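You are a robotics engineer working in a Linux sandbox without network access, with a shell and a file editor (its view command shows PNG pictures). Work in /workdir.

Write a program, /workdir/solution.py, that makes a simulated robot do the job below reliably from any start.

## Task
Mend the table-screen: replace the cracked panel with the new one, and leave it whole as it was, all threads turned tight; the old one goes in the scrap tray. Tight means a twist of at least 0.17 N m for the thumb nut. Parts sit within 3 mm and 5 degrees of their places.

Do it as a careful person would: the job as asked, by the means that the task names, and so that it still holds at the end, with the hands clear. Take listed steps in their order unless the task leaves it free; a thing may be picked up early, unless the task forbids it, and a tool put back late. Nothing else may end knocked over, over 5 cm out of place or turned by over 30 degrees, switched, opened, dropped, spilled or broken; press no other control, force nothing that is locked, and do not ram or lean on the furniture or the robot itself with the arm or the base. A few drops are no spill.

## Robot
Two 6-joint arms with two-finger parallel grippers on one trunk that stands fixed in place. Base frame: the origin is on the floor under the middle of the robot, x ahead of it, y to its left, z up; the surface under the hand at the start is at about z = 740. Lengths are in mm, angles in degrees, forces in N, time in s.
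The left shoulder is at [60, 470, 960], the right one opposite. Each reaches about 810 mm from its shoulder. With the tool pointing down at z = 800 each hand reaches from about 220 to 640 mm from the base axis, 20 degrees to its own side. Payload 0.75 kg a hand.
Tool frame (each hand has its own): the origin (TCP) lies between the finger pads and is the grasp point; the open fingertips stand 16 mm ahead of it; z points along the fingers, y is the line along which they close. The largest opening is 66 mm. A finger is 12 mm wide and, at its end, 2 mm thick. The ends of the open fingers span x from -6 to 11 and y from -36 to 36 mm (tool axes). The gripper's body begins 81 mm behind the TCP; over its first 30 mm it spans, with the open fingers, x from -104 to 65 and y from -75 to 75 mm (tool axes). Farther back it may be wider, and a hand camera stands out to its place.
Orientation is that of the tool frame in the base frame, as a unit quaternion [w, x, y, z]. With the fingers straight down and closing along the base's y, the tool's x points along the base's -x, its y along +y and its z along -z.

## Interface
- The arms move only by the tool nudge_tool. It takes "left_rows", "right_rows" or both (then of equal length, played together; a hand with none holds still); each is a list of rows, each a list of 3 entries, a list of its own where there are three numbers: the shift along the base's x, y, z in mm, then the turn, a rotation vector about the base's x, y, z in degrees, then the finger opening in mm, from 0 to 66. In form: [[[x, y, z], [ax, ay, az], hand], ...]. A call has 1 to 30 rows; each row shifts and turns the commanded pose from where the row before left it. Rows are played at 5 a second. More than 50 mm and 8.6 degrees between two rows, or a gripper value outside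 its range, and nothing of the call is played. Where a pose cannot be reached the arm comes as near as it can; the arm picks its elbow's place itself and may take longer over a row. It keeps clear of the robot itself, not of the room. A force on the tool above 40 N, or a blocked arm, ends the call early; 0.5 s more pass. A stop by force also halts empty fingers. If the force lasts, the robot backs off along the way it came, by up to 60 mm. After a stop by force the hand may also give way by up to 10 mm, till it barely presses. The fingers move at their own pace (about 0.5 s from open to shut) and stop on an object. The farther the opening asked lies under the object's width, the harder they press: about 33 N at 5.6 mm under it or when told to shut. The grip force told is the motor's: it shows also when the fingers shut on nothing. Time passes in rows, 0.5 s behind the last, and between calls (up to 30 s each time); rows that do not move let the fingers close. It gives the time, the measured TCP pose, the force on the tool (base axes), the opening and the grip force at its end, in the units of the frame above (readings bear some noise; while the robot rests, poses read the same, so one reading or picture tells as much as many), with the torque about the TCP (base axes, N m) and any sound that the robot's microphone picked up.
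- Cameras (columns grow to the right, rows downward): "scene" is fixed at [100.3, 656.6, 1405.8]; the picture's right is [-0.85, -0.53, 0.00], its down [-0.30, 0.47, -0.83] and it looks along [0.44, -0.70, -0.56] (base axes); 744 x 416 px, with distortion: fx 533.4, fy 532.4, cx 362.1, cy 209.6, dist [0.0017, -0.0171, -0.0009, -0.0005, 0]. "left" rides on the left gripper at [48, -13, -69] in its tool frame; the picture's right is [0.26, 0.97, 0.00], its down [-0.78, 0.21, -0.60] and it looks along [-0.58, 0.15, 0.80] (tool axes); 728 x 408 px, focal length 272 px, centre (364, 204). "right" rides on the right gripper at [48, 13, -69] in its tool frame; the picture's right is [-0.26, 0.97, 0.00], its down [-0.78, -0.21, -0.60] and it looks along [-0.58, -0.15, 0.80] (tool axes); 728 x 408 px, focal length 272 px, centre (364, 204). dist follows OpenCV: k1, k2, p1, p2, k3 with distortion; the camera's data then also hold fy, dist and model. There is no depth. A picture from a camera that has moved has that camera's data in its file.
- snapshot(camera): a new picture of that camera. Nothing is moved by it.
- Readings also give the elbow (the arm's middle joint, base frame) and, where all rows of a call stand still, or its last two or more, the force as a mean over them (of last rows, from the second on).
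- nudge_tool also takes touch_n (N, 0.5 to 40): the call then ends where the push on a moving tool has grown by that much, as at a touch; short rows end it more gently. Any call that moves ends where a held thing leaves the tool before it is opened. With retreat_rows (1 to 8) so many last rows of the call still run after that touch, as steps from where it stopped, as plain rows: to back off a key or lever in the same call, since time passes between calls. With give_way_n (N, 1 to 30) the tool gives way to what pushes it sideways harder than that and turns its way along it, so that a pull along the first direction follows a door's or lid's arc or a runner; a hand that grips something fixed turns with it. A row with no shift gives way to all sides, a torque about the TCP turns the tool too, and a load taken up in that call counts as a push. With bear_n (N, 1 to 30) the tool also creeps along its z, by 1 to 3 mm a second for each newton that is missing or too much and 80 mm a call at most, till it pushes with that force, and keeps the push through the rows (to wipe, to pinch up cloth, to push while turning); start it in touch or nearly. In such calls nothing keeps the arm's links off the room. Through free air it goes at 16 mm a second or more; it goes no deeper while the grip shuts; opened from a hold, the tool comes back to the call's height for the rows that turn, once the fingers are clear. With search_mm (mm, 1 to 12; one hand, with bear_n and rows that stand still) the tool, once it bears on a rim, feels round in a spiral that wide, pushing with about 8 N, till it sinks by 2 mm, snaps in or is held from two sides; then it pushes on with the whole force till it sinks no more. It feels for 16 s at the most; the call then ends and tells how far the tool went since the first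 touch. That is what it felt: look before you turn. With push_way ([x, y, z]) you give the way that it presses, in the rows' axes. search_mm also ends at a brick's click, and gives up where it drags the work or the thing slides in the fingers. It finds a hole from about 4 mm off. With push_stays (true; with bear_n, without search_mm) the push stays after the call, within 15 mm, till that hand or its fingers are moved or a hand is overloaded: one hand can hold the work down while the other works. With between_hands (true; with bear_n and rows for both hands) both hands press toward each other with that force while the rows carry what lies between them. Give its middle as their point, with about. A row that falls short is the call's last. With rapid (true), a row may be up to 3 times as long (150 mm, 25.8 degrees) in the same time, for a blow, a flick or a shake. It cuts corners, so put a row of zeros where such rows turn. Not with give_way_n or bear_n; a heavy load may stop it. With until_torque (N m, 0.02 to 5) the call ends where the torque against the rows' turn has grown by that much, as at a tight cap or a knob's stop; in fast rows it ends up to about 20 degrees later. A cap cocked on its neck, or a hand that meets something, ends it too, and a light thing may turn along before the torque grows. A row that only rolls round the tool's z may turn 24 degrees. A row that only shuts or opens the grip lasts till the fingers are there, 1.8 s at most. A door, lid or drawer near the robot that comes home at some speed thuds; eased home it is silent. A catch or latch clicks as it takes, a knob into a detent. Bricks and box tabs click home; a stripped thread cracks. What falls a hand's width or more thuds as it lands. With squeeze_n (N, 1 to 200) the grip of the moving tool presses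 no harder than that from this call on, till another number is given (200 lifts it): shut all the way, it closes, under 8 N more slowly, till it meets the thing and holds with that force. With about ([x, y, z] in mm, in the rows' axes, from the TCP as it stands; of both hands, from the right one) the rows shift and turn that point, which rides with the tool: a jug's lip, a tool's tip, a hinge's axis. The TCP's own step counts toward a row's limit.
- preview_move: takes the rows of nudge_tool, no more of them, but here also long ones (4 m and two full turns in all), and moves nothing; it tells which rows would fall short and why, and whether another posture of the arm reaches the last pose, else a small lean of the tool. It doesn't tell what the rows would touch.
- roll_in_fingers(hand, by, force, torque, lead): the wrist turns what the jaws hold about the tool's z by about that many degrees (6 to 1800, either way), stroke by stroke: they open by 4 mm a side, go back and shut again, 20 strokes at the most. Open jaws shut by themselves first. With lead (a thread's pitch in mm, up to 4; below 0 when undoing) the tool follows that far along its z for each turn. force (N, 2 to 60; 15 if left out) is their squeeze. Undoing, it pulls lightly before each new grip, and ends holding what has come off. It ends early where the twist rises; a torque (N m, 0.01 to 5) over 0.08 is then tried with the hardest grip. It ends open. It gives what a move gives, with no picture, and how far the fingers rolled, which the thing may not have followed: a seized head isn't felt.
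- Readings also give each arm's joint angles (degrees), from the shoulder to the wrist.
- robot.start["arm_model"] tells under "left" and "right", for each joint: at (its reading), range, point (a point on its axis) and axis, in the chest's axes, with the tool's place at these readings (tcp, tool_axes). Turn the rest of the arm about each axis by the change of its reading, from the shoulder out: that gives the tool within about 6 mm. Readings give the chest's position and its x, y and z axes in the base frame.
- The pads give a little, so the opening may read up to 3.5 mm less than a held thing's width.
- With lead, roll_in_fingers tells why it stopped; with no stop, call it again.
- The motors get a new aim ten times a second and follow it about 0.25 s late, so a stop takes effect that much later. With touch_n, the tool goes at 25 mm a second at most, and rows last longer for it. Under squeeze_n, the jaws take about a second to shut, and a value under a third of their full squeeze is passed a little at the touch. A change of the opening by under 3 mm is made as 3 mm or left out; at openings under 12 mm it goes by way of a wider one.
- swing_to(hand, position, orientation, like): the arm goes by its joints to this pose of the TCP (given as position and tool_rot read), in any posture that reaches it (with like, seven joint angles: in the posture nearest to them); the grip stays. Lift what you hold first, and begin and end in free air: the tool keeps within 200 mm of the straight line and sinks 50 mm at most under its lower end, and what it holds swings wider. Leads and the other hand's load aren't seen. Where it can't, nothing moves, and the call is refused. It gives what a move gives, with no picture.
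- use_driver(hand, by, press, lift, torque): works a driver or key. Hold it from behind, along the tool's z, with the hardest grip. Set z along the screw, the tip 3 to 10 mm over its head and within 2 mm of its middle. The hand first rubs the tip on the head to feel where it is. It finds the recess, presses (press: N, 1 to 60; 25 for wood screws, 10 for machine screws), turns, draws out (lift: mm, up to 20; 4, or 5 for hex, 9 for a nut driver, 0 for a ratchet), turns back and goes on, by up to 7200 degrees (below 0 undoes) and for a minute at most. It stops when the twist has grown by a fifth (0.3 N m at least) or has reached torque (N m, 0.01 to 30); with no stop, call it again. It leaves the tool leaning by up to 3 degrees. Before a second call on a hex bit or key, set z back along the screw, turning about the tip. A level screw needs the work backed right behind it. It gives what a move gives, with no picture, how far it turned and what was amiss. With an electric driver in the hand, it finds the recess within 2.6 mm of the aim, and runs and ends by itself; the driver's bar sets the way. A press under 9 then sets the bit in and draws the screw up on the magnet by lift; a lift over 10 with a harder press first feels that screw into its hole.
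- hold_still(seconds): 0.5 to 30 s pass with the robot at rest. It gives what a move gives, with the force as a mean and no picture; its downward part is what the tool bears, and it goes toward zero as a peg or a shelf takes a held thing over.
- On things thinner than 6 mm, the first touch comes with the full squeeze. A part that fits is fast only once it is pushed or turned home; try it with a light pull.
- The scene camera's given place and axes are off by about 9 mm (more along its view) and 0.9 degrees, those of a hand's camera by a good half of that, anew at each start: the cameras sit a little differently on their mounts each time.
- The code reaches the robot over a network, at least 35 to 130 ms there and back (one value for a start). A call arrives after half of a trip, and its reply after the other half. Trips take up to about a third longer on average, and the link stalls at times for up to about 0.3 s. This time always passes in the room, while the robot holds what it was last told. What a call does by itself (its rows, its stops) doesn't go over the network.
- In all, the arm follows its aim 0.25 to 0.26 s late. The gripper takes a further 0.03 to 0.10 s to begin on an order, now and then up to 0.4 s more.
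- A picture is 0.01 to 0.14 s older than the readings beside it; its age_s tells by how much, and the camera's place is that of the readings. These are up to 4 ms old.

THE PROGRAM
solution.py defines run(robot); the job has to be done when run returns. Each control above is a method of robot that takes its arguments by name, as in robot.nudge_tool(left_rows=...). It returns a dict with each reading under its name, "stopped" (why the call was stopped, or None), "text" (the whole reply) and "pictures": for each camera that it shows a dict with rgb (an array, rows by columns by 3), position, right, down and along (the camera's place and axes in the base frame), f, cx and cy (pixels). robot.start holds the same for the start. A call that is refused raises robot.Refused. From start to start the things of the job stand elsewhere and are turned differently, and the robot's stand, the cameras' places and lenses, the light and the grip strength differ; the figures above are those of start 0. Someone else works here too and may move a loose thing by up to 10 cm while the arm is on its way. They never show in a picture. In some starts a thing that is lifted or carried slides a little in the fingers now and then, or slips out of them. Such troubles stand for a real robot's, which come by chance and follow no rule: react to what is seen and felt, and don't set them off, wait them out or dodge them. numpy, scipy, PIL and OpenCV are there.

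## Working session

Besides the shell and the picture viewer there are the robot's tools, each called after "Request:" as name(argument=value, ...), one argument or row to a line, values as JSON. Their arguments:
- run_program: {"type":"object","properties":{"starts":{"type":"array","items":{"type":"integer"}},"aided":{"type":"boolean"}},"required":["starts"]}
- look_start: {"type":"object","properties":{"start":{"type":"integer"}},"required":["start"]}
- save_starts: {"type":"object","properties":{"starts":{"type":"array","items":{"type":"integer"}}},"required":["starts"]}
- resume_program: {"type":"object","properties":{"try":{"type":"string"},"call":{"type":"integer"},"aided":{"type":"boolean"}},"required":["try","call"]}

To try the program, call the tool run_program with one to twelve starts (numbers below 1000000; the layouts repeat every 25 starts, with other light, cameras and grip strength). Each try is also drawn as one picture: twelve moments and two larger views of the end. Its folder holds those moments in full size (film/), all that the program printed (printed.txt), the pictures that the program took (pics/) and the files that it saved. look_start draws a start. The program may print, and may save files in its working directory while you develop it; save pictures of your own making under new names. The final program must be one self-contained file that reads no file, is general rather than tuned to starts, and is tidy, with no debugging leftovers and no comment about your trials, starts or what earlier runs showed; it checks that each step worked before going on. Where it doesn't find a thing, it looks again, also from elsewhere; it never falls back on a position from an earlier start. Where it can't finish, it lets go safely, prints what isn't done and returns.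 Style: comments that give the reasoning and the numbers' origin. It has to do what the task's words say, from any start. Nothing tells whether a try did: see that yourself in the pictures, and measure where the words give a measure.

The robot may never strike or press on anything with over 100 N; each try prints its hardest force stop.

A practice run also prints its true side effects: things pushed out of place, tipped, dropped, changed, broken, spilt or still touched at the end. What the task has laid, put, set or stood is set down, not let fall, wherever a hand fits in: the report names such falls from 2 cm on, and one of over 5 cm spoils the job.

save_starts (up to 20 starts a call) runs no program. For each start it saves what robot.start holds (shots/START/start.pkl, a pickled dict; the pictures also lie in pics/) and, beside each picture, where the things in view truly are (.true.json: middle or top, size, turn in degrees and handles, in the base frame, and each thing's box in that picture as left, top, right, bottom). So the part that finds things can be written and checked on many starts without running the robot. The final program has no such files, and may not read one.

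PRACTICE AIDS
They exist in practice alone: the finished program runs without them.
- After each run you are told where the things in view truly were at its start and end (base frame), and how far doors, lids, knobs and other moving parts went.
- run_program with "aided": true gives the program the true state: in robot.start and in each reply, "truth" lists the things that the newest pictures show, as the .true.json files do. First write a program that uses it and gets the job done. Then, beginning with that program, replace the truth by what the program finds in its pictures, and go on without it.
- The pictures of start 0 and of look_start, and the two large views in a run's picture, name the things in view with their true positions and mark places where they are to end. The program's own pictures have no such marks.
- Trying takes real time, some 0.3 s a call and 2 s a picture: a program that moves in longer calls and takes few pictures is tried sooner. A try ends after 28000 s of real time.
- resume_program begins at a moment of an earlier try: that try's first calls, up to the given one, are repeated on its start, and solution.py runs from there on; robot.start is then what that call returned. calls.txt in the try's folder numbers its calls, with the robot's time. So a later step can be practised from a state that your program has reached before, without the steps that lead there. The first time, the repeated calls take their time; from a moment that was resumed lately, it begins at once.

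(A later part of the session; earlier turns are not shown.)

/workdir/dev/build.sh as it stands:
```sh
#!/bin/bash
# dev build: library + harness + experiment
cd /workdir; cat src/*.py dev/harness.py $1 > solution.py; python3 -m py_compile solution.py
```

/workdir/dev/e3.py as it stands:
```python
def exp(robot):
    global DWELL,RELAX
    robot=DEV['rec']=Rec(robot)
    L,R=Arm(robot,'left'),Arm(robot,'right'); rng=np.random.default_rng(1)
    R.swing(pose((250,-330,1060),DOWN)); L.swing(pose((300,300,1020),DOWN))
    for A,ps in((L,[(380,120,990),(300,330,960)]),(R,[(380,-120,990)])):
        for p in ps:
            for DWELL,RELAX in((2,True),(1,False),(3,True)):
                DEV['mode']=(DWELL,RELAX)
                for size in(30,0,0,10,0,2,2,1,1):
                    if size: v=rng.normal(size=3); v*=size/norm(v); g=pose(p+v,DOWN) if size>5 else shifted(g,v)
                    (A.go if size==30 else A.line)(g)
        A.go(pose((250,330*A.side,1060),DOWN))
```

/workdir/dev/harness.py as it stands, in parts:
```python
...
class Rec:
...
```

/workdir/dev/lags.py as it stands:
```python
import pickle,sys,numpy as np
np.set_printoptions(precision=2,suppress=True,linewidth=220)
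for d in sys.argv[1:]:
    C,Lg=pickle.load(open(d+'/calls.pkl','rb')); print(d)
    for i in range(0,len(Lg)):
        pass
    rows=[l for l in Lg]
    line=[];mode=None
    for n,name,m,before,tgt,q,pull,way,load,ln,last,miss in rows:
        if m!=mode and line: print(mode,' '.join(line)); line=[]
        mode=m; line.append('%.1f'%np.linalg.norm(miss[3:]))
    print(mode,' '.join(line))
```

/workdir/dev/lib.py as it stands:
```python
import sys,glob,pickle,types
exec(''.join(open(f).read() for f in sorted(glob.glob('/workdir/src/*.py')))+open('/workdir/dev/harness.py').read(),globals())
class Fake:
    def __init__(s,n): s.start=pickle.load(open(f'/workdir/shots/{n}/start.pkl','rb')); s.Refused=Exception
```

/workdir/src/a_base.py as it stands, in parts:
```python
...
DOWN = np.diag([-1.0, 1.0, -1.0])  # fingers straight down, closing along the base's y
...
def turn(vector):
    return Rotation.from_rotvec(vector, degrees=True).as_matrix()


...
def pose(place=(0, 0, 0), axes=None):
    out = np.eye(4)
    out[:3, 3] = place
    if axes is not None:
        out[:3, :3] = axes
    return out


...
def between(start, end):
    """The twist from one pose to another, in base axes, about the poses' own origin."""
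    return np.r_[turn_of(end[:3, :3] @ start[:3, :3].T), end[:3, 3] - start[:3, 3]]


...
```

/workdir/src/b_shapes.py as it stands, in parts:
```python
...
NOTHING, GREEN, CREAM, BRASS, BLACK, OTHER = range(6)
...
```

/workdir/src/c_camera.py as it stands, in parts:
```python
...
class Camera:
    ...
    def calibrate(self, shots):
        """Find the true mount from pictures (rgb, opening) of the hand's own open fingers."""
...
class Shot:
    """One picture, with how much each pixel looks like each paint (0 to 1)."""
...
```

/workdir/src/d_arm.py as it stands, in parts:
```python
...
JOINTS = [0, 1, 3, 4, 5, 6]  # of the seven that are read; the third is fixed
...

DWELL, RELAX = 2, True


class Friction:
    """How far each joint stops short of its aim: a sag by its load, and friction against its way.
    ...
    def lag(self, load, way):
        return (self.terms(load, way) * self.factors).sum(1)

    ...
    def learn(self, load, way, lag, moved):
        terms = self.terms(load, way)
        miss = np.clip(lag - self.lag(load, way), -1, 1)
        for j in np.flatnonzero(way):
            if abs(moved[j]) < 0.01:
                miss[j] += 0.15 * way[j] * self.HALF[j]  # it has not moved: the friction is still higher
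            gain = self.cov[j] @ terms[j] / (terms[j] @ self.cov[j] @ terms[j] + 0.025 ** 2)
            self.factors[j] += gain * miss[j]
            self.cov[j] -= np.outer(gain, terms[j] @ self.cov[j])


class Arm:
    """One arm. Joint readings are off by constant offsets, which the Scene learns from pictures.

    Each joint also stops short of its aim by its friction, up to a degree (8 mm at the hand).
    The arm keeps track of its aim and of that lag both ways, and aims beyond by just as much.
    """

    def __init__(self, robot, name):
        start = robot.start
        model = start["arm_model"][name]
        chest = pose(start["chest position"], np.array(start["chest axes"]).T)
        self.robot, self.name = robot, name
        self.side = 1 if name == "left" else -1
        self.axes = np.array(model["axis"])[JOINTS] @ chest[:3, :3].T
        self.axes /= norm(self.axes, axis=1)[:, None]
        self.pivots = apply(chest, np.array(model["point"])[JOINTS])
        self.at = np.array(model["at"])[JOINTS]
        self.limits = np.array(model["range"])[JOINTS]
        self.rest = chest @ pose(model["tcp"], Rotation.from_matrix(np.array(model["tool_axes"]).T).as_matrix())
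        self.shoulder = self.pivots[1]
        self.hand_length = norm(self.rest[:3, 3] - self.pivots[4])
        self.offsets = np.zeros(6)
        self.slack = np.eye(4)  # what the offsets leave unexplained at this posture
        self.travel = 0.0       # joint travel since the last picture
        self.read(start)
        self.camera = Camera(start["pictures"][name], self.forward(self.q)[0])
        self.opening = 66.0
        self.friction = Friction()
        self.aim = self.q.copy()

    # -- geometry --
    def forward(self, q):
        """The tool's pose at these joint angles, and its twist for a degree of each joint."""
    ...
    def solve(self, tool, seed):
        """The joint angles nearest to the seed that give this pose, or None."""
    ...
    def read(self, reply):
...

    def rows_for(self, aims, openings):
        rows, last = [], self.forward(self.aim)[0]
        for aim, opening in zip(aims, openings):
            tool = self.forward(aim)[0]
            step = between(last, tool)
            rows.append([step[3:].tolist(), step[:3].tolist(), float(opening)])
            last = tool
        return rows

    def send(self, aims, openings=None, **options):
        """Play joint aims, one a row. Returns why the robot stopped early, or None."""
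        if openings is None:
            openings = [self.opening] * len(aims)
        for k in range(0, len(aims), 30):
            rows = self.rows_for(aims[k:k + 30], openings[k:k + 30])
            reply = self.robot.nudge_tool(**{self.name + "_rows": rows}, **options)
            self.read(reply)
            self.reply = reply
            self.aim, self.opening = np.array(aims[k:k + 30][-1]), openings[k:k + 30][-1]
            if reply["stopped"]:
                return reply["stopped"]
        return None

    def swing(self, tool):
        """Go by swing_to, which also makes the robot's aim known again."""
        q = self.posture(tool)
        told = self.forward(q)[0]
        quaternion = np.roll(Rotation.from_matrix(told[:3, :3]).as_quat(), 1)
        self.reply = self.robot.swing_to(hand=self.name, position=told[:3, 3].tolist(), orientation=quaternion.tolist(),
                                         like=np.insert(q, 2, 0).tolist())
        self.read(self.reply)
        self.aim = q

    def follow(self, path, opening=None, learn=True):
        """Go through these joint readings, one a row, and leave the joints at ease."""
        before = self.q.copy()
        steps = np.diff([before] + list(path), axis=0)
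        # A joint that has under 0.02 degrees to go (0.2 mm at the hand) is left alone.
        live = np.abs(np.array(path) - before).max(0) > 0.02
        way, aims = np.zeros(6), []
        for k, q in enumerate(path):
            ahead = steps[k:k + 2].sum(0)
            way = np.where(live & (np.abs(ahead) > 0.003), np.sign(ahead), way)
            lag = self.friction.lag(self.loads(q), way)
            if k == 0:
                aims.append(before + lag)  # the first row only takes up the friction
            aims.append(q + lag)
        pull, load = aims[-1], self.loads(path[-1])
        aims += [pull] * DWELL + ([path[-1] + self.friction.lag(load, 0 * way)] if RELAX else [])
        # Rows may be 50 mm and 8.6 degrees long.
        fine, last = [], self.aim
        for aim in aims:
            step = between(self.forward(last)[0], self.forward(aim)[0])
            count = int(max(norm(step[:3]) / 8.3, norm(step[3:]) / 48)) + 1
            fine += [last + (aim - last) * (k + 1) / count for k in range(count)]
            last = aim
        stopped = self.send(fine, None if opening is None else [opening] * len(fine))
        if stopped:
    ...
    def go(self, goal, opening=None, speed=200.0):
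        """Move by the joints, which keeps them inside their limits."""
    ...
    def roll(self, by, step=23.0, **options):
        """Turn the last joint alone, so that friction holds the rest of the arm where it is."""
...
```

```bash
cd /workdir; python3 - <<'E'
exec(open('/workdir/dev/lib.py').read())
A=Arm(Fake(3),'left')
D=pickle.load(open('runs/014_start3/d.pkl','rb'))
for i,(t,a,q,F,T) in enumerate(D):
    if i<60 or i%4==0: print(i,t,' '.join('%5.2f'%v for v in a-q),'|',' '.join('%5.2f'%v for v in between(A.forward(q)[0],A.forward(a)[0])))
C,_=pickle.load(open('runs/014_start3/calls.pkl','rb'))
print(set(tuple(c[4]) for c in C[3:]).__len__(), C[10][4],C[30][4],C[0][4])
E
```

```text
0 - -0.17 -0.99 -0.47  0.35 -0.03 -0.08 | -1.33 -0.74  0.12  1.07 -0.83 10.65
1 j3 w0 -0.14 -0.97 -0.45  0.07 -0.13  0.02 | -1.19 -0.99  0.16  1.76 -0.58 10.40
2 j3 w0 -0.14 -0.97 -0.43  0.13 -0.12  0.02 | -1.21 -0.93  0.17  1.54 -0.66 10.31
3 j3 w0 -0.15 -0.97 -0.43  0.21 -0.12  0.01 | -1.26 -0.86  0.17  1.37 -0.78 10.30
4 j3 w0 -0.15 -0.97 -0.43  0.27 -0.12  0.01 | -1.30 -0.82  0.18  1.21 -0.93 10.30
5 j3 w0 -0.15 -0.97 -0.43  0.33 -0.12  0.01 | -1.34 -0.78  0.18  1.06 -1.07 10.31
6 j3 w0 -0.15 -0.97 -0.43  0.39 -0.12  0.01 | -1.38 -0.73  0.19  0.91 -1.21 10.31
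7 j3 w0 -0.15 -0.97 -0.43  0.44 -0.14  0.01 | -1.44 -0.71  0.19  0.86 -1.37 10.36
8 j3 w0 -0.14 -0.96 -0.46  0.12 -0.13 -0.00 | -1.23 -0.96  0.15  1.72 -0.73 10.41
9 j3 w0 -0.14 -0.96 -0.46  0.18 -0.13 -0.00 | -1.27 -0.92  0.15  1.56 -0.87 10.41
10 j3 w0 -0.14 -0.96 -0.47  0.24 -0.14 -0.00 | -1.32 -0.88  0.15  1.40 -1.09 10.42
11 j3 w0 -0.14 -0.96 -0.46  0.30 -0.13 -0.00 | -1.35 -0.83  0.16  1.26 -1.15 10.43
12 j3 w0 -0.14 -0.96 -0.46  0.36 -0.13 -0.00 | -1.39 -0.79  0.17  1.10 -1.29 10.43
13 j3 w0 -0.14 -0.94 -0.63  0.31  0.29  0.00 | -1.15 -0.63  0.16  0.68 -0.56 11.15
14 - -0.13 -0.94 -0.67  0.23  0.09  0.02 | -1.27 -0.85  0.16  1.40 -1.05 11.31
15 j3 w3 -0.12 -0.94 -0.65  0.08  0.20 -0.49 | -1.09 -0.90 -0.37  1.38 -0.43 11.23
16 j3 w3 -0.11 -0.93 -0.77  0.02  0.28 -0.30 | -1.07 -0.95 -0.21  1.58 -0.51 11.74
17 j3 w3 -0.11 -0.92 -0.78  0.01  0.16 -0.30 | -1.14 -1.04 -0.20  1.91 -0.83 11.68
18 j3 w3 -0.07 -0.90 -0.82  0.13  0.31 -0.29 | -1.14 -0.87 -0.23  1.17 -1.08 11.80
19 j3 w3 -0.06 -0.90 -0.83  0.00  0.30 -0.08 | -1.06 -0.96 -0.04  1.42 -0.89 11.81
20 j3 w3 -0.08 -0.90 -0.84 -0.04  0.29 -0.09 | -1.05 -1.02 -0.03  1.74 -0.74 11.92
21 j3 w3 -0.05 -0.88 -1.00  0.13  0.42 -0.60 | -1.19 -0.91 -0.56  1.25 -1.42 12.56
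22 j3 w3 -0.07 -0.87 -0.99  0.07  0.42 -0.29 | -1.12 -0.94 -0.24  1.48 -1.16 12.47
23 j3 w3 -0.07 -0.85 -1.03  0.03  0.28 -0.31 | -1.21 -1.06 -0.25  2.02 -1.53 12.41
24 j3 w3 -0.06 -0.81 -1.05  0.01  0.30 -0.39 | -1.17 -1.06 -0.35  2.02 -1.57 12.23
25 j3 w3 -0.07 -0.81 -1.05  0.06  0.30 -0.10 | -1.20 -1.01 -0.05  1.95 -1.63 12.24
26 j3 w3 -0.07 -0.79 -1.07  0.05  0.37 -0.18 | -1.15 -0.98 -0.13  1.88 -1.51 12.19
27 j3 w3 -0.07 -0.80 -1.06  0.11  0.37 -0.08 | -1.18 -0.92 -0.02  1.73 -1.57 12.20
28 - -0.08 -0.79 -1.05  0.08  0.56 -0.09 | -1.00 -0.81 -0.04  1.38 -0.95 12.01
29 j4 w0 -0.07 -0.78 -1.05  0.08  0.61 -0.09 | -0.96 -0.76 -0.04  1.23 -0.87 11.92
30 j4 w0 -0.08 -0.79 -1.04  0.08  0.60 -0.09 | -0.96 -0.76 -0.04  1.21 -0.84 11.89
31 j4 w0 -0.08 -0.79 -1.04  0.08  0.66 -0.09 | -0.92 -0.72 -0.05  1.07 -0.69 11.89
32 j4 w0 -0.09 -0.76 -1.06  0.08  0.41 -0.09 | -1.10 -0.90 -0.02  1.83 -1.35 11.78
33 j4 w0 -0.08 -0.73 -1.10  0.08  0.48 -0.09 | -1.05 -0.85 -0.03  1.71 -1.31 11.69
34 j4 w0 -0.08 -0.72 -1.09  0.08  0.54 -0.09 | -1.00 -0.80 -0.04  1.57 -1.15 11.61
35 j4 w0 -0.08 -0.70 -1.15  0.08  0.60 -0.09 | -0.99 -0.79 -0.04  1.59 -1.17 11.77
36 j4 w0 -0.08 -0.70 -1.17  0.08  0.65 -0.09 | -0.96 -0.77 -0.04  1.52 -1.08 11.86
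37 j4 w0 -0.08 -0.70 -1.17  0.08  0.71 -0.09 | -0.92 -0.73 -0.05  1.38 -0.93 11.86
38 j4 w0 -0.08 -0.68 -1.22  0.07  0.41 -0.09 | -1.15 -0.95 -0.03  2.19 -1.84 11.88
39 j4 w0 -0.07 -0.67 -1.22  0.08  0.47 -0.09 | -1.11 -0.90 -0.04  2.04 -1.76 11.80
40 j4 w0 -0.07 -0.66 -1.21  0.08  0.52 -0.09 | -1.06 -0.86 -0.04  1.90 -1.61 11.71
41 j4 w0 -0.07 -0.65 -1.21  0.08  0.58 -0.09 | -1.01 -0.81 -0.05  1.76 -1.45 11.63
42 - -0.03 -0.63 -1.27  0.01  0.97 -0.08 | -0.69 -0.62 -0.11  0.93 -0.64 11.70
43 j4 w3 -0.04 -0.64 -1.29 -0.01  0.61 -0.21 | -0.98 -0.90 -0.21  1.92 -1.58 11.81
44 j4 w3 -0.06 -0.64 -1.26  0.07  0.60 -0.09 | -1.01 -0.83 -0.06  1.82 -1.57 11.70
45 j4 w3 -0.04 -0.61 -1.35 -0.00  0.75 -0.19 | -0.90 -0.81 -0.20  1.71 -1.40 11.86
46 j4 w3  0.00 -0.60 -1.33  0.03  0.42 -0.08 | -1.15 -1.00 -0.11  2.13 -2.53 11.69
47 j4 w3  0.04 -0.58 -1.36  0.16  0.56 -0.38 | -1.16 -0.81 -0.44  1.35 -2.74 11.69
48 j4 w3  0.04 -0.57 -1.35  0.18  0.41  0.00 | -1.23 -0.89 -0.05  1.62 -3.12 11.53
49 j4 w3  0.04 -0.57 -1.31  0.08  0.70  0.01 | -0.92 -0.73 -0.07  1.05 -2.04 11.35
50 j4 w3  0.07 -0.57 -1.34 -0.02  0.53 -0.19 | -1.02 -0.95 -0.30  1.60 -2.51 11.47
51 j4 w3  0.08 -0.56 -1.33  0.10  0.61 -0.38 | -1.05 -0.80 -0.48  1.06 -2.61 11.44
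52 j4 w3  0.08 -0.56 -1.32  0.09  0.67 -0.30 | -0.98 -0.75 -0.41  0.91 -2.40 11.36
53 j4 w3  0.08 -0.56 -1.33  0.08  0.63  0.09 | -0.98 -0.80 -0.02  1.05 -2.53 11.36
54 j4 w3  0.10 -0.53 -1.37  0.01  0.59 -0.29 | -0.99 -0.88 -0.43  1.27 -2.67 11.30
55 j4 w3  0.10 -0.53 -1.38  0.01  0.64 -0.29 | -0.96 -0.85 -0.43  1.20 -2.58 11.31
56 -  0.09 -0.51 -1.69  0.00  0.53  0.09 | -1.23 -1.12 -0.04  2.22 -3.58 12.82
57 j2 w0  0.09 -0.50 -1.75  0.00  0.54  0.09 | -1.26 -1.15 -0.04  2.35 -3.73 13.06
58 j2 w0  0.09 -0.51 -1.52  0.01  0.35  0.11 | -1.24 -1.12 -0.00  2.17 -3.54 11.95
59 j2 w0  0.09 -0.50 -1.58  0.01  0.36  0.11 | -1.27 -1.15 -0.01  2.30 -3.69 12.19
60 j2 w0  0.09 -0.49 -1.64  0.01  0.37  0.11 | -1.30 -1.18 -0.01  2.42 -3.84 12.43
64 j2 w0  0.13 -0.48 -1.59 -0.03  0.64  0.12 | -1.03 -0.99 -0.06  1.50 -3.07 12.19
68 j2 w0  0.12 -0.46 -1.57 -0.04  0.46  0.11 | -1.13 -1.09 -0.04  1.90 -3.38 11.89
72 j2 w3  0.10 -0.43 -1.67 -0.13  0.46 -0.29 | -1.14 -1.22 -0.42  2.38 -3.16 12.28
76 j2 w3  0.15 -0.43 -1.59 -0.11  0.36  0.00 | -1.15 -1.21 -0.17  2.05 -3.44 11.88
80 j2 w3  0.19 -0.39 -1.74 -0.08  0.41  0.01 | -1.22 -1.23 -0.20  1.94 -4.00 12.41
84 -  0.22  0.48 -1.77 -0.01  1.12 -0.10 | -0.13 -0.13 -0.39  0.57 -3.24  5.24
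88 j1 w0  0.19  0.25 -1.62  0.00  0.74  0.10 | -0.46 -0.42 -0.14  1.14 -3.61  6.33
92 j1 w0  0.20  0.53 -1.81  0.11  1.06  0.10 | -0.23 -0.06 -0.16  0.66 -3.72  5.01
96 j1 w0  0.21  0.15 -1.82  0.12  0.86  0.11 | -0.67 -0.46 -0.15  0.98 -4.24  8.21
100 j1 w3  0.18  0.18 -1.84  0.08  0.84  0.09 | -0.66 -0.49 -0.13  1.58 -4.37  7.87
104 j1 w3  0.16  0.22 -1.83  0.08  0.64 -0.09 | -0.78 -0.59 -0.29  2.15 -4.75  7.41
108 j1 w3  0.18  0.34 -1.81  0.08  0.77 -0.09 | -0.58 -0.41 -0.30  1.73 -4.50  6.30
112 -  0.16  0.28 -1.92  0.02  1.17 -0.10 | -0.38 -0.29 -0.33  1.31 -3.60  7.46
116 j0 w0  0.33  0.19 -1.99 -0.00  0.98  0.13 | -0.60 -0.54 -0.26  0.92 -5.16  8.47
120 j0 w0  0.35  0.20 -1.98 -0.00  0.97  0.12 | -0.60 -0.54 -0.29  0.77 -5.28  8.40
124 j0 w0  0.43  0.18 -2.02 -0.02  0.95  0.11 | -0.65 -0.60 -0.38  0.40 -5.88  8.69
128 j0 w3  0.18  0.15 -2.16  0.10  1.15 -0.40 | -0.77 -0.46 -0.64  1.53 -4.74  9.72
132 j0 w3  0.19  0.15 -2.36  0.08  1.24 -0.10 | -0.81 -0.55 -0.36  1.84 -5.12 10.74
136 j0 w3  0.18  0.13 -2.30  0.02  0.95 -0.30 | -0.99 -0.75 -0.53  2.53 -5.54 10.44
1 [] [] []
```

```bash
cd /workdir; python3 - <<'E'
exec(open('/workdir/dev/lib.py').read())
A=Arm(Fake(3),'left')
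D=pickle.load(open('runs/014_start3/d.pkl','rb'))
C,_=pickle.load(open('runs/014_start3/calls.pkl','rb'))
print(C[5][2],C[20][2])
for dp,dr in((1,1),(1,2),(1,9),(9,1),(9,2)):
    c=A.forward(D[0][1])[0]; out=[]
    for i in range(1,len(D)):
        for s,r,o in C[3+i][2]['left_rows']: c=pose(c[:3,3]+np.round(s,dp),turn(np.round(r,dr))@c[:3,:3])
        if i in(13,27,41,55,83,111,139): out.append(' '.join('%.2f'%v for v in (A.solve(c,D[i][2])-D[i][2])[:5]))
    print(dp,dr,' | '.join(out))
# do the pose readings agree with my forward model?
for i in(3,30,60,100,142):
    r=C[i][3]; q=np.array(r['left_joint angles'])[JOINTS]; print(between(A.forward(q)[0],pose(r['left_position'],Rotation.from_quat(np.roll(r['left_tool_rot'],-1)).as_matrix())),r['left_joint angles'],r['chest position'])
E
```

```text
{'left_rows': [[[-0.15382492206873621, -0.14095533551865458, 0.0040088256415629075], [-0.04044404293681122, 0.04422098088840756, 0.002963821889454177], 66.0], [[0.0, 0.0, 0.0], [0.0, 0.0, 0.0], 66.0]]} {'left_rows': [[[-0.15801196456783373, -0.13608350157866766, 0.010568431749447882], [0.03441299643778268, 0.191572154361326, 2.998407841388822], 66.0], [[0.004584787943485935, -0.004956367934198624, 0.00012926073543439998], [-0.07599986923221558, -0.1484203816334314, -2.9953623170148345], 66.0]]}
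1 1 0.20 -1.11 -0.36 -0.48 0.19 | 0.26 -1.51 0.08 -0.62 -0.56 | 0.15 -1.98 0.89 -0.61 -1.47 | 0.23 -1.57 0.28 -0.68 -0.83 | 0.47 -2.53 1.85 -1.22 -3.13 | 0.48 -2.14 2.29 -1.24 -3.22 | 0.59 -2.50 2.20 -1.17 -3.03
1 2 -0.12 -1.14 -0.30 0.27 0.13 | -0.03 -1.17 -0.44 0.06 0.08 | -0.14 -1.08 -0.49 0.07 0.22 | -0.06 -0.99 -0.59 -0.00 0.25 | -0.03 -0.85 -0.79 -0.04 -0.00 | -0.04 -0.39 -0.46 -0.00 0.05 | 0.06 -0.77 -0.52 0.08 0.22
1 9 -0.13 -1.12 -0.34 0.31 0.18 | -0.04 -1.14 -0.47 0.11 0.12 | -0.14 -1.03 -0.58 0.08 0.33 | -0.06 -0.93 -0.69 -0.00 0.36 | -0.00 -0.80 -0.88 -0.10 0.10 | -0.03 -0.32 -0.57 -0.01 0.19 | 0.06 -0.70 -0.63 0.07 0.35
9 1 0.18 -0.94 -0.64 -0.48 0.30 | 0.23 -1.16 -0.51 -0.62 -0.31 | 0.22 -1.61 0.27 -0.61 -1.22 | 0.40 -1.17 -0.40 -0.68 -0.55 | 0.68 -2.13 1.07 -1.24 -2.76 | 0.68 -1.58 1.08 -1.24 -2.58 | 0.70 -1.75 0.68 -1.17 -2.26
9 2 -0.13 -0.97 -0.59 0.27 0.25 | -0.05 -0.82 -1.03 0.06 0.33 | -0.07 -0.71 -1.12 0.07 0.47 | 0.11 -0.59 -1.28 0.00 0.53 | 0.18 -0.44 -1.60 -0.05 0.38 | 0.16 0.19 -1.71 0.01 0.72 | 0.18 0.01 -2.10 0.09 1.02
[ 0.06 -0.05 -0.11 -0.07 -0.21  0.1 ] [47.7, 24.2, 0.0, 70.1, 0.7, 86.1, 47.6] [-0.2, 0.2, 959.9]
[ 0.11 -0.05 -0.09 -0.02 -0.25  0.02] [47.6, 24.0, 0.0, 70.7, 3.5, 85.7, 47.6] [-0.2, 0.2, 959.9]
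[ 0.04  0.    0.13  0.39  0.16 -0.06] [47.5, 23.7, 0.0, 70.3, 3.6, 89.1, 47.4] [-0.2, 0.2, 959.9]
[0.09 0.02 0.04 0.38 0.06 0.02] [47.4, 26.0, 0.0, 67.4, 3.5, 88.6, 47.4] [-0.2, 0.2, 959.9]
[-0.03 -0.   -0.01  0.09 -0.41  0.11] [50.4, 29.2, 0.0, 67.8, 3.5, 88.5, 47.7] [-0.2, 0.2, 959.9]
```

```bash
cd /workdir; python3 - <<'E'
s=open('src/d_arm.py').read()
a=s.index('    def rows_for'); b=s.index('    def send')
s=s[:a]+'''    def row_to(self, aim, opening):
        """The row that takes the command to this aim. The robot rounds shifts to 0.1 mm."""
        step = between(self.command, self.forward(aim)[0])
        shift, spin = np.round(step[3:], 1), np.round(step[:3], 2)
        self.command = pose(self.command[:3, 3] + shift, turn(spin) @ self.command[:3, :3])
        self.aim, self.opening = np.array(aim), opening
        return [shift.tolist(), spin.tolist(), float(opening)]

'''+s[b:]
s=s.replace("rows = self.rows_for(aims[k:k + 30], openings[k:k + 30])","rows = [self.row_to(aim, opening) for aim, opening in zip(aims[k:k + 30], openings[k:])]")
s=s.replace("            self.aim, self.opening = np.array(aims[k:k + 30][-1]), openings[k:k + 30][-1]\n","")
s=s.replace("        self.aim = self.q.copy()\n","        self.aim, self.command = self.q.copy(), self.forward(self.q)[0]\n")
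s=s.replace("        self.aim = q\n","        self.aim, self.command = q, told\n")
s=s.replace("            if k == 0:\n","            if k == 0 and len(path) > 1:\n")
s=s.replace("        aims += [pull] * DWELL + (","        if not live[1]:\n            aims[-1] = pull = pull + [0, 0.3, 0, 0, 0, 0]\n        aims += ([pull + [0, 0, 0, 0, 0, -2 * (way[5] or 1)], pull] if DWELL == 3 else [pull] * DWELL) + (")
open('src/d_arm.py','w').write(s)
e=open('dev/e3.py').read().replace("((2,True),(1,False),(3,True))","((2,True),(1,True),(3,True))").replace("(30,0,0,10,0,2,2,1,1)","(30,0,0,10,0,2,2,1,1,0,0)")
open('dev/e3.py','w').write(e)
E
dev/build.sh dev/e3.py
```

```text
(no output)
```

Request:
run_program(
  starts=[3,10],
  aided=true,
)

```text
start 3: the program ran to its end; ended at 152 s after 103 calls; force stops 0; side effects: none; picture: runs/015_start3/film.png
truly, at the start (base frame, mm): new panel middle [341.0, 151.0, 807.0], turned 12.0 degrees; crest rail middle [440.0, -55.0, 894.0], turned -90.0 degrees; thumb nut middle [440.0, 33.0, 899.0], turned -90.0 degrees; thumb nut middle [440.0, -143.0, 899.0], turned -90.0 degrees; cracked panel middle [440.0, -55.0, 819.0], turned -90.0 degrees; scrap tray top [369.0, -302.0, 744.0], turned -91.0 degrees; slotted holder middle [341.0, 151.0, 755.0], turned 12.0 degrees; table screen stand middle [440.0, -55.0, 822.0], turned -90.0 degrees; scrap tray middle [369.0, -302.0, 755.0], turned -91.0 degrees; table screen leaflet middle [614.0, 15.0, 873.0], turned -90.0 degrees
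truly, at the end (base frame, mm): new panel middle [341.0, 151.0, 807.0], turned 12.0 degrees; crest rail middle [440.0, -55.0, 894.0], turned -90.0 degrees; thumb nut middle [440.0, 33.0, 899.0], turned -90.0 degrees; thumb nut middle [440.0, -143.0, 899.0], turned -90.0 degrees; cracked panel middle [440.0, -55.0, 819.0], turned -90.0 degrees; scrap tray top [369.0, -302.0, 744.0], turned -91.0 degrees; scrap tray middle [369.0, -302.0, 755.0], turned -91.0 degrees; red t-shirt middle [383.0, 450.0, 770.0], its own corners (two of the hem, then the upper outer ends) [[306.0, 471.0, 742.0], [372.0, 421.0, 745.0], [371.0, 364.0, 741.0], [328.0, 539.0, 741.0]], the middle of its top edge [482.0, 425.0, 749.0], 18% lying open; slotted holder middle [341.0, 151.0, 755.0], turned 12.0 degrees; table screen stand middle [440.0, -55.0, 822.0], turned -90.0 degrees

start 10: the program ran to its end; ended at 152 s after 103 calls; force stops 0; side effects: none; picture: runs/015_start10/film.png
truly, at the start (base frame, mm): new panel middle [409.0, 220.0, 807.0], turned -13.0 degrees; crest rail middle [440.0, -5.0, 894.0], turned -90.0 degrees; thumb nut middle [440.0, 83.0, 899.0], turned -90.0 degrees; thumb nut middle [440.0, -93.0, 899.0], turned -90.0 degrees; cracked panel middle [440.0, -5.0, 819.0], turned -90.0 degrees; scrap tray top [386.0, -234.0, 744.0], turned -96.0 degrees; scrap tray middle [386.0, -234.0, 755.0], turned -96.0 degrees; slotted holder middle [409.0, 220.0, 755.0], turned -13.0 degrees; table screen stand middle [440.0, -5.0, 822.0], turned -90.0 degrees; table screen leaflet middle [610.0, 94.0, 873.0], turned -87.0 degrees; red t-shirt middle [383.0, 500.0, 770.0], its own corners (two of the hem, then the upper outer ends) [[306.0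, 521.0, 742.0], [372.0, 471.0, 745.0], [371.0, 414.0, 741.0], [328.0, 589.0, 741.0]], the middle of its top edge [482.0, 475.0, 749.0], 18% lying open
truly, at the end (base frame, mm): new panel middle [409.0, 220.0, 807.0], turned -13.0 degrees; crest rail middle [440.0, -5.0, 894.0], turned -90.0 degrees; thumb nut middle [440.0, 83.0, 899.0], turned -90.0 degrees; thumb nut middle [440.0, -93.0, 899.0], turned -90.0 degrees; cracked panel middle [440.0, -5.0, 819.0], turned -90.0 degrees; scrap tray top [386.0, -234.0, 744.0], turned -96.0 degrees; scrap tray middle [386.0, -234.0, 755.0], turned -96.0 degrees; red t-shirt middle [383.0, 500.0, 770.0], its own corners (two of the hem, then the upper outer ends) [[306.0, 521.0, 742.0], [372.0, 471.0, 745.0], [371.0, 414.0, 741.0], [328.0, 589.0, 741.0]], the middle of its top edge [482.0, 475.0, 749.0], 18% lying open; slotted holder middle [409.0, 220.0, 755.0], turned -13.0 degrees
```

```bash
cd /workdir; python3 dev/lags.py runs/015_start{3,10}; python3 - <<'E'
import pickle,numpy as np
np.set_printoptions(precision=2,suppress=True,linewidth=220)
C,Lg=pickle.load(open('/workdir/runs/015_start3/calls.pkl','rb'))
for n,name,m,before,tgt,q,pull,way,load,ln,last,miss in Lg[:33]:
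    print(m[0],ln,' | '.join('%+d %5.2f %5.2f %5.2f'%(way[j],tgt[j]-before[j],q[j]-tgt[j],pull[j]-q[j]) for j in (0,1,2,3,4)))
E
```

```text
runs/015_start3
(2, True) 3.4 3.2 1.1 3.2 1.2 1.5 1.8 1.2 1.8 1.4 0.4
(1, True) 1.5 0.3 0.9 1.0 0.6 1.0 1.8 2.7 1.0 1.0 1.7
(3, True) 1.2 1.4 0.9 1.0 1.7 2.0 1.3 1.6 1.6 1.1 0.8
(2, True) 2.6 1.6 1.4 1.3 1.9 0.6 0.9 0.6 0.3 0.1 0.1
(1, True) 1.3 1.3 0.9 0.5 0.8 0.6 0.6 0.1 1.4 1.0 1.7
(3, True) 0.6 0.5 0.3 0.4 0.2 0.9 0.9 1.1 0.3 0.4 0.8 1.2
(2, True) 4.6 2.2 1.4 0.5 0.5 1.7 0.9 0.9 2.7 1.6 1.0
(1, True) 2.6 1.7 1.0 1.3 0.7 0.6 1.1 1.8 2.7 1.6 0.6
(3, True) 1.4 0.6 1.3 0.4 0.2 0.7 0.7 0.7 0.5 0.6 0.7 1.2
runs/015_start10
(2, True) 2.7 3.1 0.8 0.3 0.4 0.2 1.6 0.6 0.6 0.5 0.9
(1, True) 0.4 0.7 1.4 1.4 1.6 1.5 0.8 1.0 1.6 0.5 0.6
(3, True) 1.9 1.2 1.1 0.8 1.2 1.7 2.4 1.2 1.4 0.2 0.3
(2, True) 2.0 2.0 1.7 1.0 0.5 0.9 0.7 1.2 1.2 0.8 0.8
(1, True) 1.4 2.3 1.6 0.7 0.7 0.9 1.5 0.9 1.3 0.6 0.5
(3, True) 1.0 0.3 1.2 0.5 1.3 0.6 0.7 0.5 0.2 0.1 0.8 1.2
(2, True) 3.6 2.0 1.1 2.1 0.6 1.7 0.9 3.0 1.0 0.7 0.7
(1, True) 1.7 2.7 1.2 1.8 1.1 2.1 0.7 1.5 1.5 0.8 0.6
(3, True) 2.3 1.4 1.0 1.9 1.0 0.6 2.0 1.4 1.4 2.2 2.1 2.9
2 8 +1  8.79  0.12  0.05 | +1 31.80  0.48 -0.26 | -1 -38.28 -0.14 -0.86 | +0  0.01 -0.02  0.02 | +1  5.33  0.06  0.14
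2 1 -1 -0.12 -0.03 -0.07 | -1 -0.48  0.39 -1.93 | +1  0.14 -0.01 -0.11 | +0  0.02 -0.00  0.00 | -1 -0.06 -0.13 -0.04
2 1 +1  0.03 -0.02  0.08 | -1 -0.39 -0.09 -1.84 | +0  0.01 -0.04 -0.44 | +0  0.00 -0.03  0.03 | +1  0.13  0.13  0.01
2 4 +1  3.44 -0.09  0.16 | +1  0.57  0.13 -0.36 | +1  0.79  0.35 -0.46 | +1  0.04  0.08  0.12 | -1 -1.34 -0.01 -0.05
2 1 +1  0.09 -0.06  0.18 | -1 -0.13 -0.14 -1.78 | -1 -0.36  0.00 -1.03 | -1 -0.08  0.05 -0.21 | +0  0.01 -0.13  0.14
2 1 +1  0.06  0.14  0.01 | -1 -0.26 -0.05 -1.73 | +1  0.45 -0.01 -0.41 | -1 -0.05 -0.12 -0.08 | +1  0.07 -0.36  0.43
2 1 -1 -0.23  0.20 -0.27 | +1  0.14 -0.14 -0.18 | -1 -0.47 -0.01 -1.02 | +1  0.13 -0.12  0.25 | +1  0.75  0.16  0.15
2 1 -1 -0.11  0.10 -0.30 | +1  0.06  0.00 -0.09 | +1  0.23 -0.18 -0.23 | +1  0.12 -0.04  0.26 | -1 -0.31  0.31 -0.34
2 1 -1 -0.18 -0.09 -0.16 | +1  0.12  0.25 -0.34 | +1  0.06 -0.08 -0.20 | +1  0.04 -0.01  0.25 | -1 -0.32  0.02 -0.25
2 1 +1  0.09 -0.08  0.16 | -1 -0.25  0.17 -1.96 | +1  0.08 -0.07 -0.16 | +0  0.01  0.10 -0.04 | -1 -0.02 -0.19 -0.05
2 1 +1  0.08  0.07  0.06 | -1 -0.17 -0.01 -1.93 | +1  0.07 -0.05 -0.12 | -1 -0.10 -0.14  0.01 | +1  0.19  0.13  0.09
1 1 +1  3.15  0.07  0.04 | -1 -0.13 -0.07 -1.86 | +1  1.04 -0.09 -0.04 | +1  0.14  0.15  0.10 | -1 -0.98  0.14 -0.32
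1 1 -1 -0.07 -0.01 -0.20 | +1  0.07 -0.06 -0.20 | +1  0.09  0.04 -0.10 | -1 -0.15 -0.02 -0.09 | -1 -0.13 -0.05 -0.21
1 1 +0  0.01 -0.08  0.01 | +1  0.06 -0.04 -0.16 | -1 -0.04 -0.01 -0.86 | +0  0.02 -0.04  0.06 | +1  0.05 -0.02  0.14
1 4 -1 -3.80 -0.07 -0.13 | +1  0.94  0.06 -0.24 | -1 -2.48  0.05 -0.92 | +1  0.03 -0.03  0.18 | +1  1.62 -0.04  0.17
1 1 +1  0.07 -0.05  0.15 | -1 -0.06 -0.09 -1.79 | -1 -0.05  0.04 -0.96 | +1  0.03  0.09  0.10 | +1  0.04 -0.14  0.30
1 1 +1  0.29 -0.01  0.14 | +1  0.03 -0.01 -0.22 | +1  0.07  0.12 -0.25 | -1 -0.09 -0.04 -0.07 | +1  0.08  0.10  0.12
1 1 +1  0.09  0.03  0.10 | -1 -0.37  0.26 -2.05 | +1  0.31 -0.21 -0.03 | +1  0.04 -0.03  0.18 | -1 -0.15 -0.14 -0.06
1 1 -1 -0.07 -0.13 -0.02 | -1 -0.06 -0.37 -1.64 | -1 -0.08  0.08 -0.99 | +1  0.03  0.15  0.02 | +1  0.22 -0.01  0.20
1 1 +1  0.02  0.09  0.05 | +1  0.46 -0.20  0.07 | -1 -0.27  0.25 -1.26 | -1 -0.15 -0.12  0.02 | +1  0.11 -0.06  0.25
1 1 -1 -0.09  0.08 -0.18 | +1  0.20 -0.14  0.18 | -1 -0.25  0.06 -1.21 | +1  0.12 -0.13  0.25 | +1  0.06  0.07  0.14
1 1 -1 -0.08  0.07 -0.20 | +1  0.14  0.16 -0.02 | -1 -0.06  0.06 -1.24 | +1  0.13 -0.13  0.31 | -1 -0.07 -0.12  0.01
3 4 +1  3.26  0.01  0.08 | +1  5.08  0.12 -0.15 | -1 -7.67 -0.33 -0.91 | +1  0.13 -0.03  0.27 | +1  2.48  0.09  0.12
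3 1 +0 -0.01  0.00 -0.03 | -1 -0.12  0.06 -1.88 | +1  0.33  0.05 -0.16 | +1  0.03  0.17  0.07 | -1 -0.09 -0.32  0.21
3 1 +0 -0.00 -0.01 -0.02 | -1 -0.06 -0.06 -1.81 | -1 -0.05 -0.03 -0.91 | -1 -0.17 -0.04 -0.03 | +1  0.32 -0.10  0.28
3 4 -1 -2.37 -0.04 -0.11 | -1 -1.85  0.02 -1.83 | +1  4.61  0.10 -0.25 | +1  0.04  0.15  0.01 | -1 -2.57  0.11  0.01
3 1 +1  0.04  0.01  0.10 | -1 -0.02 -0.02 -1.81 | -1 -0.10 -0.19 -0.78 | -1 -0.15 -0.13  0.01 | -1 -0.11 -0.14  0.16
3 1 +1  0.16 -0.06  0.16 | +1  0.33  0.02 -0.17 | -1 -0.27  0.27 -1.07 | +1  0.13  0.05  0.03 | +1  0.29  0.06  0.15
3 1 +0  0.01 -0.03  0.04 | +1  0.04  0.17 -0.33 | +0  0.01 -0.03 -0.61 | -1 -0.05  0.06 -0.10 | -1 -0.40  0.17 -0.09
3 1 -1 -0.08 -0.05 -0.07 | -1 -0.23  0.20 -2.08 | +1  0.07 -0.09 -0.19 | -1 -0.06  0.11 -0.18 | -1 -0.15 -0.16  0.16
3 1 +1  0.06 -0.01  0.14 | -1 -0.39 -0.26 -1.79 | +1  0.48  0.12 -0.34 | -1 -0.11 -0.12  0.01 | -1 -0.04 -0.17  0.23
3 1 +0  0.01 -0.03  0.05 | +1  0.26  0.21 -0.41 | -1 -0.12 -0.37 -0.66 | +1  0.12  0.04  0.02 | +1  0.17  0.14  0.06
3 1 +1  0.03 -0.02  0.16 | -1 -0.20 -0.16 -1.72 | +1  0.37  0.16 -0.37 | -1 -0.04 -0.03 -0.04 | -1 -0.14 -0.05  0.14
```

```bash
cd /workdir; python3 - <<'E'
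exec(open('/workdir/dev/lib.py').read())
rows=[]
for s in(3,10):
    C,Lg=pickle.load(open(f'/workdir/runs/015_start{s}/calls.pkl','rb')); byn={c[0]:c for c in C}
    for i,(n,name,m,before,tgt,q,pull,way,load,ln,last,miss) in enumerate(Lg):
        if ln>1 or m[0]==3: continue
        A=Arm(Fake(s),name); r=byn[n][2][name+'_rows']
        if len(r)>m[0]+2: continue
        st=np.linalg.solve(A.forward(q)[1],np.r_[r[0][1],r[0][0]])
        rows.append((s*10+(0 if i<33 else 1 if i<67 else 2),way,st,pull-q,q-before,A.side))
G=sorted({r[0] for r in rows})
for j in range(5):
    R=[r for r in rows if r[1][j] and r[4][j]*r[1][j]>.03]
    X0=np.array([[(r[0]==g)*(r[1][j]==w) for g in G for w in(-1,1)] for r in R],float); y=np.array([r[3][j] for r in R])
    X1=np.array([r[2][:5] for r in R])
    def fit(X):
        c,_,rk,_=np.linalg.lstsq(X,y,rcond=None); return c,np.sqrt(((y-X@c)**2).sum()/(len(y)-rk))
    c,s1=fit(np.c_[X1,X0]); print(j,len(R),'%.3f %.3f'%(fit(X0)[1],s1),c[:5])
E
```

```text
0 67 0.106 0.096 [ 0.01 -0.02 -0.05 -0.25 -0.02]
1 83 0.126 0.126 [ 0.03 -0.08 -0.06  0.02 -0.03]
2 88 0.152 0.145 [ 0.02 -0.08 -0.07  0.09 -0.04]
3 48 0.073 0.067 [-0.04  0.02  0.    0.82 -0.03]
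4 75 0.133 0.137 [-0.01  0.01 -0.   -0.    0.01]
```

```bash
cd /workdir; cat > dev/e4.py <<'E'
def exp(robot):
    robot=DEV['rec']=Rec(robot)
    L,R=Arm(robot,'left'),Arm(robot,'right'); D=[]; rng=np.random.default_rng(0)
    R.swing(pose((250,-330,1060),DOWN)); L.swing(pose((300,300,1020),DOWN)); L.go(pose((380,120,990),DOWN))
    E=np.eye(6); a0=L.aim.copy()
    def sw(q):
        told=L.forward(q)[0]
        L.reply=robot.swing_to(hand='left',position=told[:3,3].tolist(),orientation=np.roll(Rotation.from_matrix(told[:3,:3]).as_quat(),1).tolist(),like=np.insert(q,2,0).tolist()); L.read(L.reply); L.aim,L.command=q,told
    for mode in('swing','plain','wiggle','slow'):
        for k in range(16):
            s=1-2*(k%2); a=a0+s*(np.array([.5,1.3,-.9,.5,.6,.6])+rng.uniform(0,.4,6)*[1,1,-1,1,1,1]); b=L.aim.copy()
            if mode=='swing': sw(a)
            if mode=='plain': L.send([a,a,a])
            if mode=='wiggle': L.send([(a+b)/2+E[5]*8,b*.2+a*.8,a+E[5]*8,a,a])
            if mode=='slow': L.send([b+(a-b)*f for f in(.5,.7,.8,.9,1,1)])
            q1=L.q.copy(); L.read(robot.hold_still(seconds=1)); D.append((mode,s,a-q1,a-L.q))
    pickle.dump(D,open('d.pkl','wb'))
    for m in('swing','plain','wiggle','slow'):
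        for s in(1,-1):
            X=np.array([np.r_[d[2],d[3]] for d in D if d[0]==m and d[1]==s]); print(m,s,X.mean(0)[:6],X.std(0)[:6],X.mean(0)[6:]-X.mean(0)[:6],X.std(0)[6:])
E
dev/build.sh dev/e4.py
```

```text
(no output)
```

Request:
run_program(
  starts=[3],
  aided=true,
)

```text
start 3: the program ran to its end; ended at 190 s after 131 calls; force stops 0; side effects: none; picture: runs/016_start3/film.png
truly, at the start (base frame, mm): new panel middle [341.0, 151.0, 807.0], turned 12.0 degrees; crest rail middle [440.0, -55.0, 894.0], turned -90.0 degrees; thumb nut middle [440.0, 33.0, 899.0], turned -90.0 degrees; thumb nut middle [440.0, -143.0, 899.0], turned -90.0 degrees; cracked panel middle [440.0, -55.0, 819.0], turned -90.0 degrees; scrap tray top [369.0, -302.0, 744.0], turned -91.0 degrees; slotted holder middle [341.0, 151.0, 755.0], turned 12.0 degrees; table screen stand middle [440.0, -55.0, 822.0], turned -90.0 degrees; scrap tray middle [369.0, -302.0, 755.0], turned -91.0 degrees; table screen leaflet middle [614.0, 15.0, 873.0], turned -90.0 degrees
truly, at the end (base frame, mm): new panel middle [341.0, 151.0, 807.0], turned 12.0 degrees; crest rail middle [440.0, -55.0, 894.0], turned -90.0 degrees; thumb nut middle [440.0, 33.0, 899.0], turned -90.0 degrees; thumb nut middle [440.0, -143.0, 899.0], turned -90.0 degrees; cracked panel middle [440.0, -55.0, 819.0], turned -90.0 degrees; scrap tray top [369.0, -302.0, 744.0], turned -91.0 degrees; slotted holder middle [341.0, 151.0, 755.0], turned 12.0 degrees; table screen stand middle [440.0, -55.0, 822.0], turned -90.0 degrees; table screen leaflet middle [614.0, 15.0, 873.0], turned -90.0 degrees; scrap tray middle [369.0, -302.0, 755.0], turned -91.0 degrees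; red t-shirt middle [383.0, 450.0, 770.0], its own corners (two of the hem, then the upper outer ends) [[306.0, 471.0, 742.0], [372.0, 421.0, 745.0], [371.0, 364.0, 741.0], [328.0, 539.0, 741.0]], the middle of its top edge [482.0, 425.0, 749.0], 18% lying open
swing 1 [-0.01 -0.21 -1.04  0.22  0.29  0.25] [0.08 0.08 0.12 0.11 0.13 0.15] [-0.   -0.07  0.13 -0.03 -0.07 -0.04] [0.08 0.09 0.14 0.14 0.15 0.14]
swing -1 [-0.01 -2.01  0.15 -0.21 -0.35 -0.24] [0.06 0.06 0.09 0.08 0.09 0.13] [ 0.01  0.1  -0.16  0.05  0.09  0.03] [0.05 0.05 0.07 0.09 0.07 0.15]
plain 1 [ 0.02 -0.27 -0.96  0.18  0.25  0.24] [0.06 0.1  0.11 0.11 0.1  0.12] [-0.   -0.01  0.04 -0.    0.   -0.02] [0.06 0.1  0.12 0.1  0.1  0.12]
plain -1 [ 0.06 -1.86 -0.08 -0.21 -0.13 -0.07] [0.09 0.13 0.26 0.09 0.2  0.1 ] [ 0.    0.07 -0.08  0.02  0.05  0.02] [0.08 0.15 0.28 0.1  0.23 0.1 ]
wiggle 1 [ 0.09 -0.37 -0.81  0.02  0.1  -0.28] [0.03 0.08 0.16 0.12 0.16 0.17] [-0.01 -0.01  0.03  0.   -0.    0.03] [0.03 0.09 0.17 0.12 0.18 0.14]
wiggle -1 [-0.08 -1.79 -0.24 -0.1  -0.03 -0.39] [0.05 0.11 0.18 0.05 0.14 0.13] [ 0.    0.04 -0.03  0.01  0.02  0.04] [0.04 0.11 0.18 0.04 0.16 0.14]
slow 1 [ 0.09 -0.26 -0.97  0.15  0.21  0.21] [0.06 0.11 0.11 0.14 0.12 0.03] [-0.   -0.03  0.07 -0.02 -0.03 -0.  ] [0.06 0.11 0.12 0.16 0.13 0.03]
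slow -1 [-0.07 -1.99  0.05 -0.21 -0.26 -0.12] [0.06 0.1  0.14 0.15 0.17 0.15] [ 0.01  0.05 -0.05  0.01  0.01  0.  ] [0.06 0.1  0.15 0.16 0.17 0.15]
```

```bash
cd /workdir; python3 - <<'E'
s=open('src/d_arm.py').read()
s=s.replace("DWELL, RELAX = 2, True\n\n\n","")
a=s.index("        if not live[1]:"); b=s.index("        # Rows may be 50 mm")
s=s[:a]+"        aims += [pull, path[-1] + self.friction.lag(load, 0 * way)]\n"+s[b:]
s=s.replace("0.025 ** 2","0.1 ** 2").replace("live = np.abs(np.array(path) - before).max(0) > 0.02","live = np.abs(np.array(path) - before).max(0) > 0.04").replace("under 0.02 degrees to go (0.2 mm","under 0.04 degrees to go (0.3 mm")
open('src/d_arm.py','w').write(s)
E
cat > dev/paints.py <<'E'
exec(open('/workdir/dev/lib.py').read())
out=[]
for n in map(int,sys.argv[1:]):
    r=Fake(n); row=[]
    for h in('left','right'):
        A=Arm(r,h); rgb=r.start['pictures'][h]['rgb']; sup=A.camera.calibrate([(rgb,A.width)]); s=Shot(A.camera,rgb,A.width)
        p=s.paint; im=sum(m[...,None]*np.array(c) for m,c in((p[GREEN],(0,255,0)),(p[CREAM],(255,255,255)),(p[BRASS],(255,0,0)),(p[BLACK],(0,0,255)),(s.wood,(110,80,0))))
        im[s.mask>0]=30; a=rgb.copy(); cv2.putText(a,f'{n}{h[0]} {sup:.2f}',(5,30),0,1,(255,255,0),2); row+=[a,np.uint8(np.clip(im,0,255))]
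    out.append(cv2.resize(np.hstack(row),None,fx=.62,fy=.62,interpolation=cv2.INTER_AREA))
cv2.imwrite('/tmp/g.png',np.vstack(out)[...,::-1])
E
OMP_NUM_THREADS=1 python3 dev/paints.py 1 2 3 4 6 7 11 12
```

```text
(no output)
```

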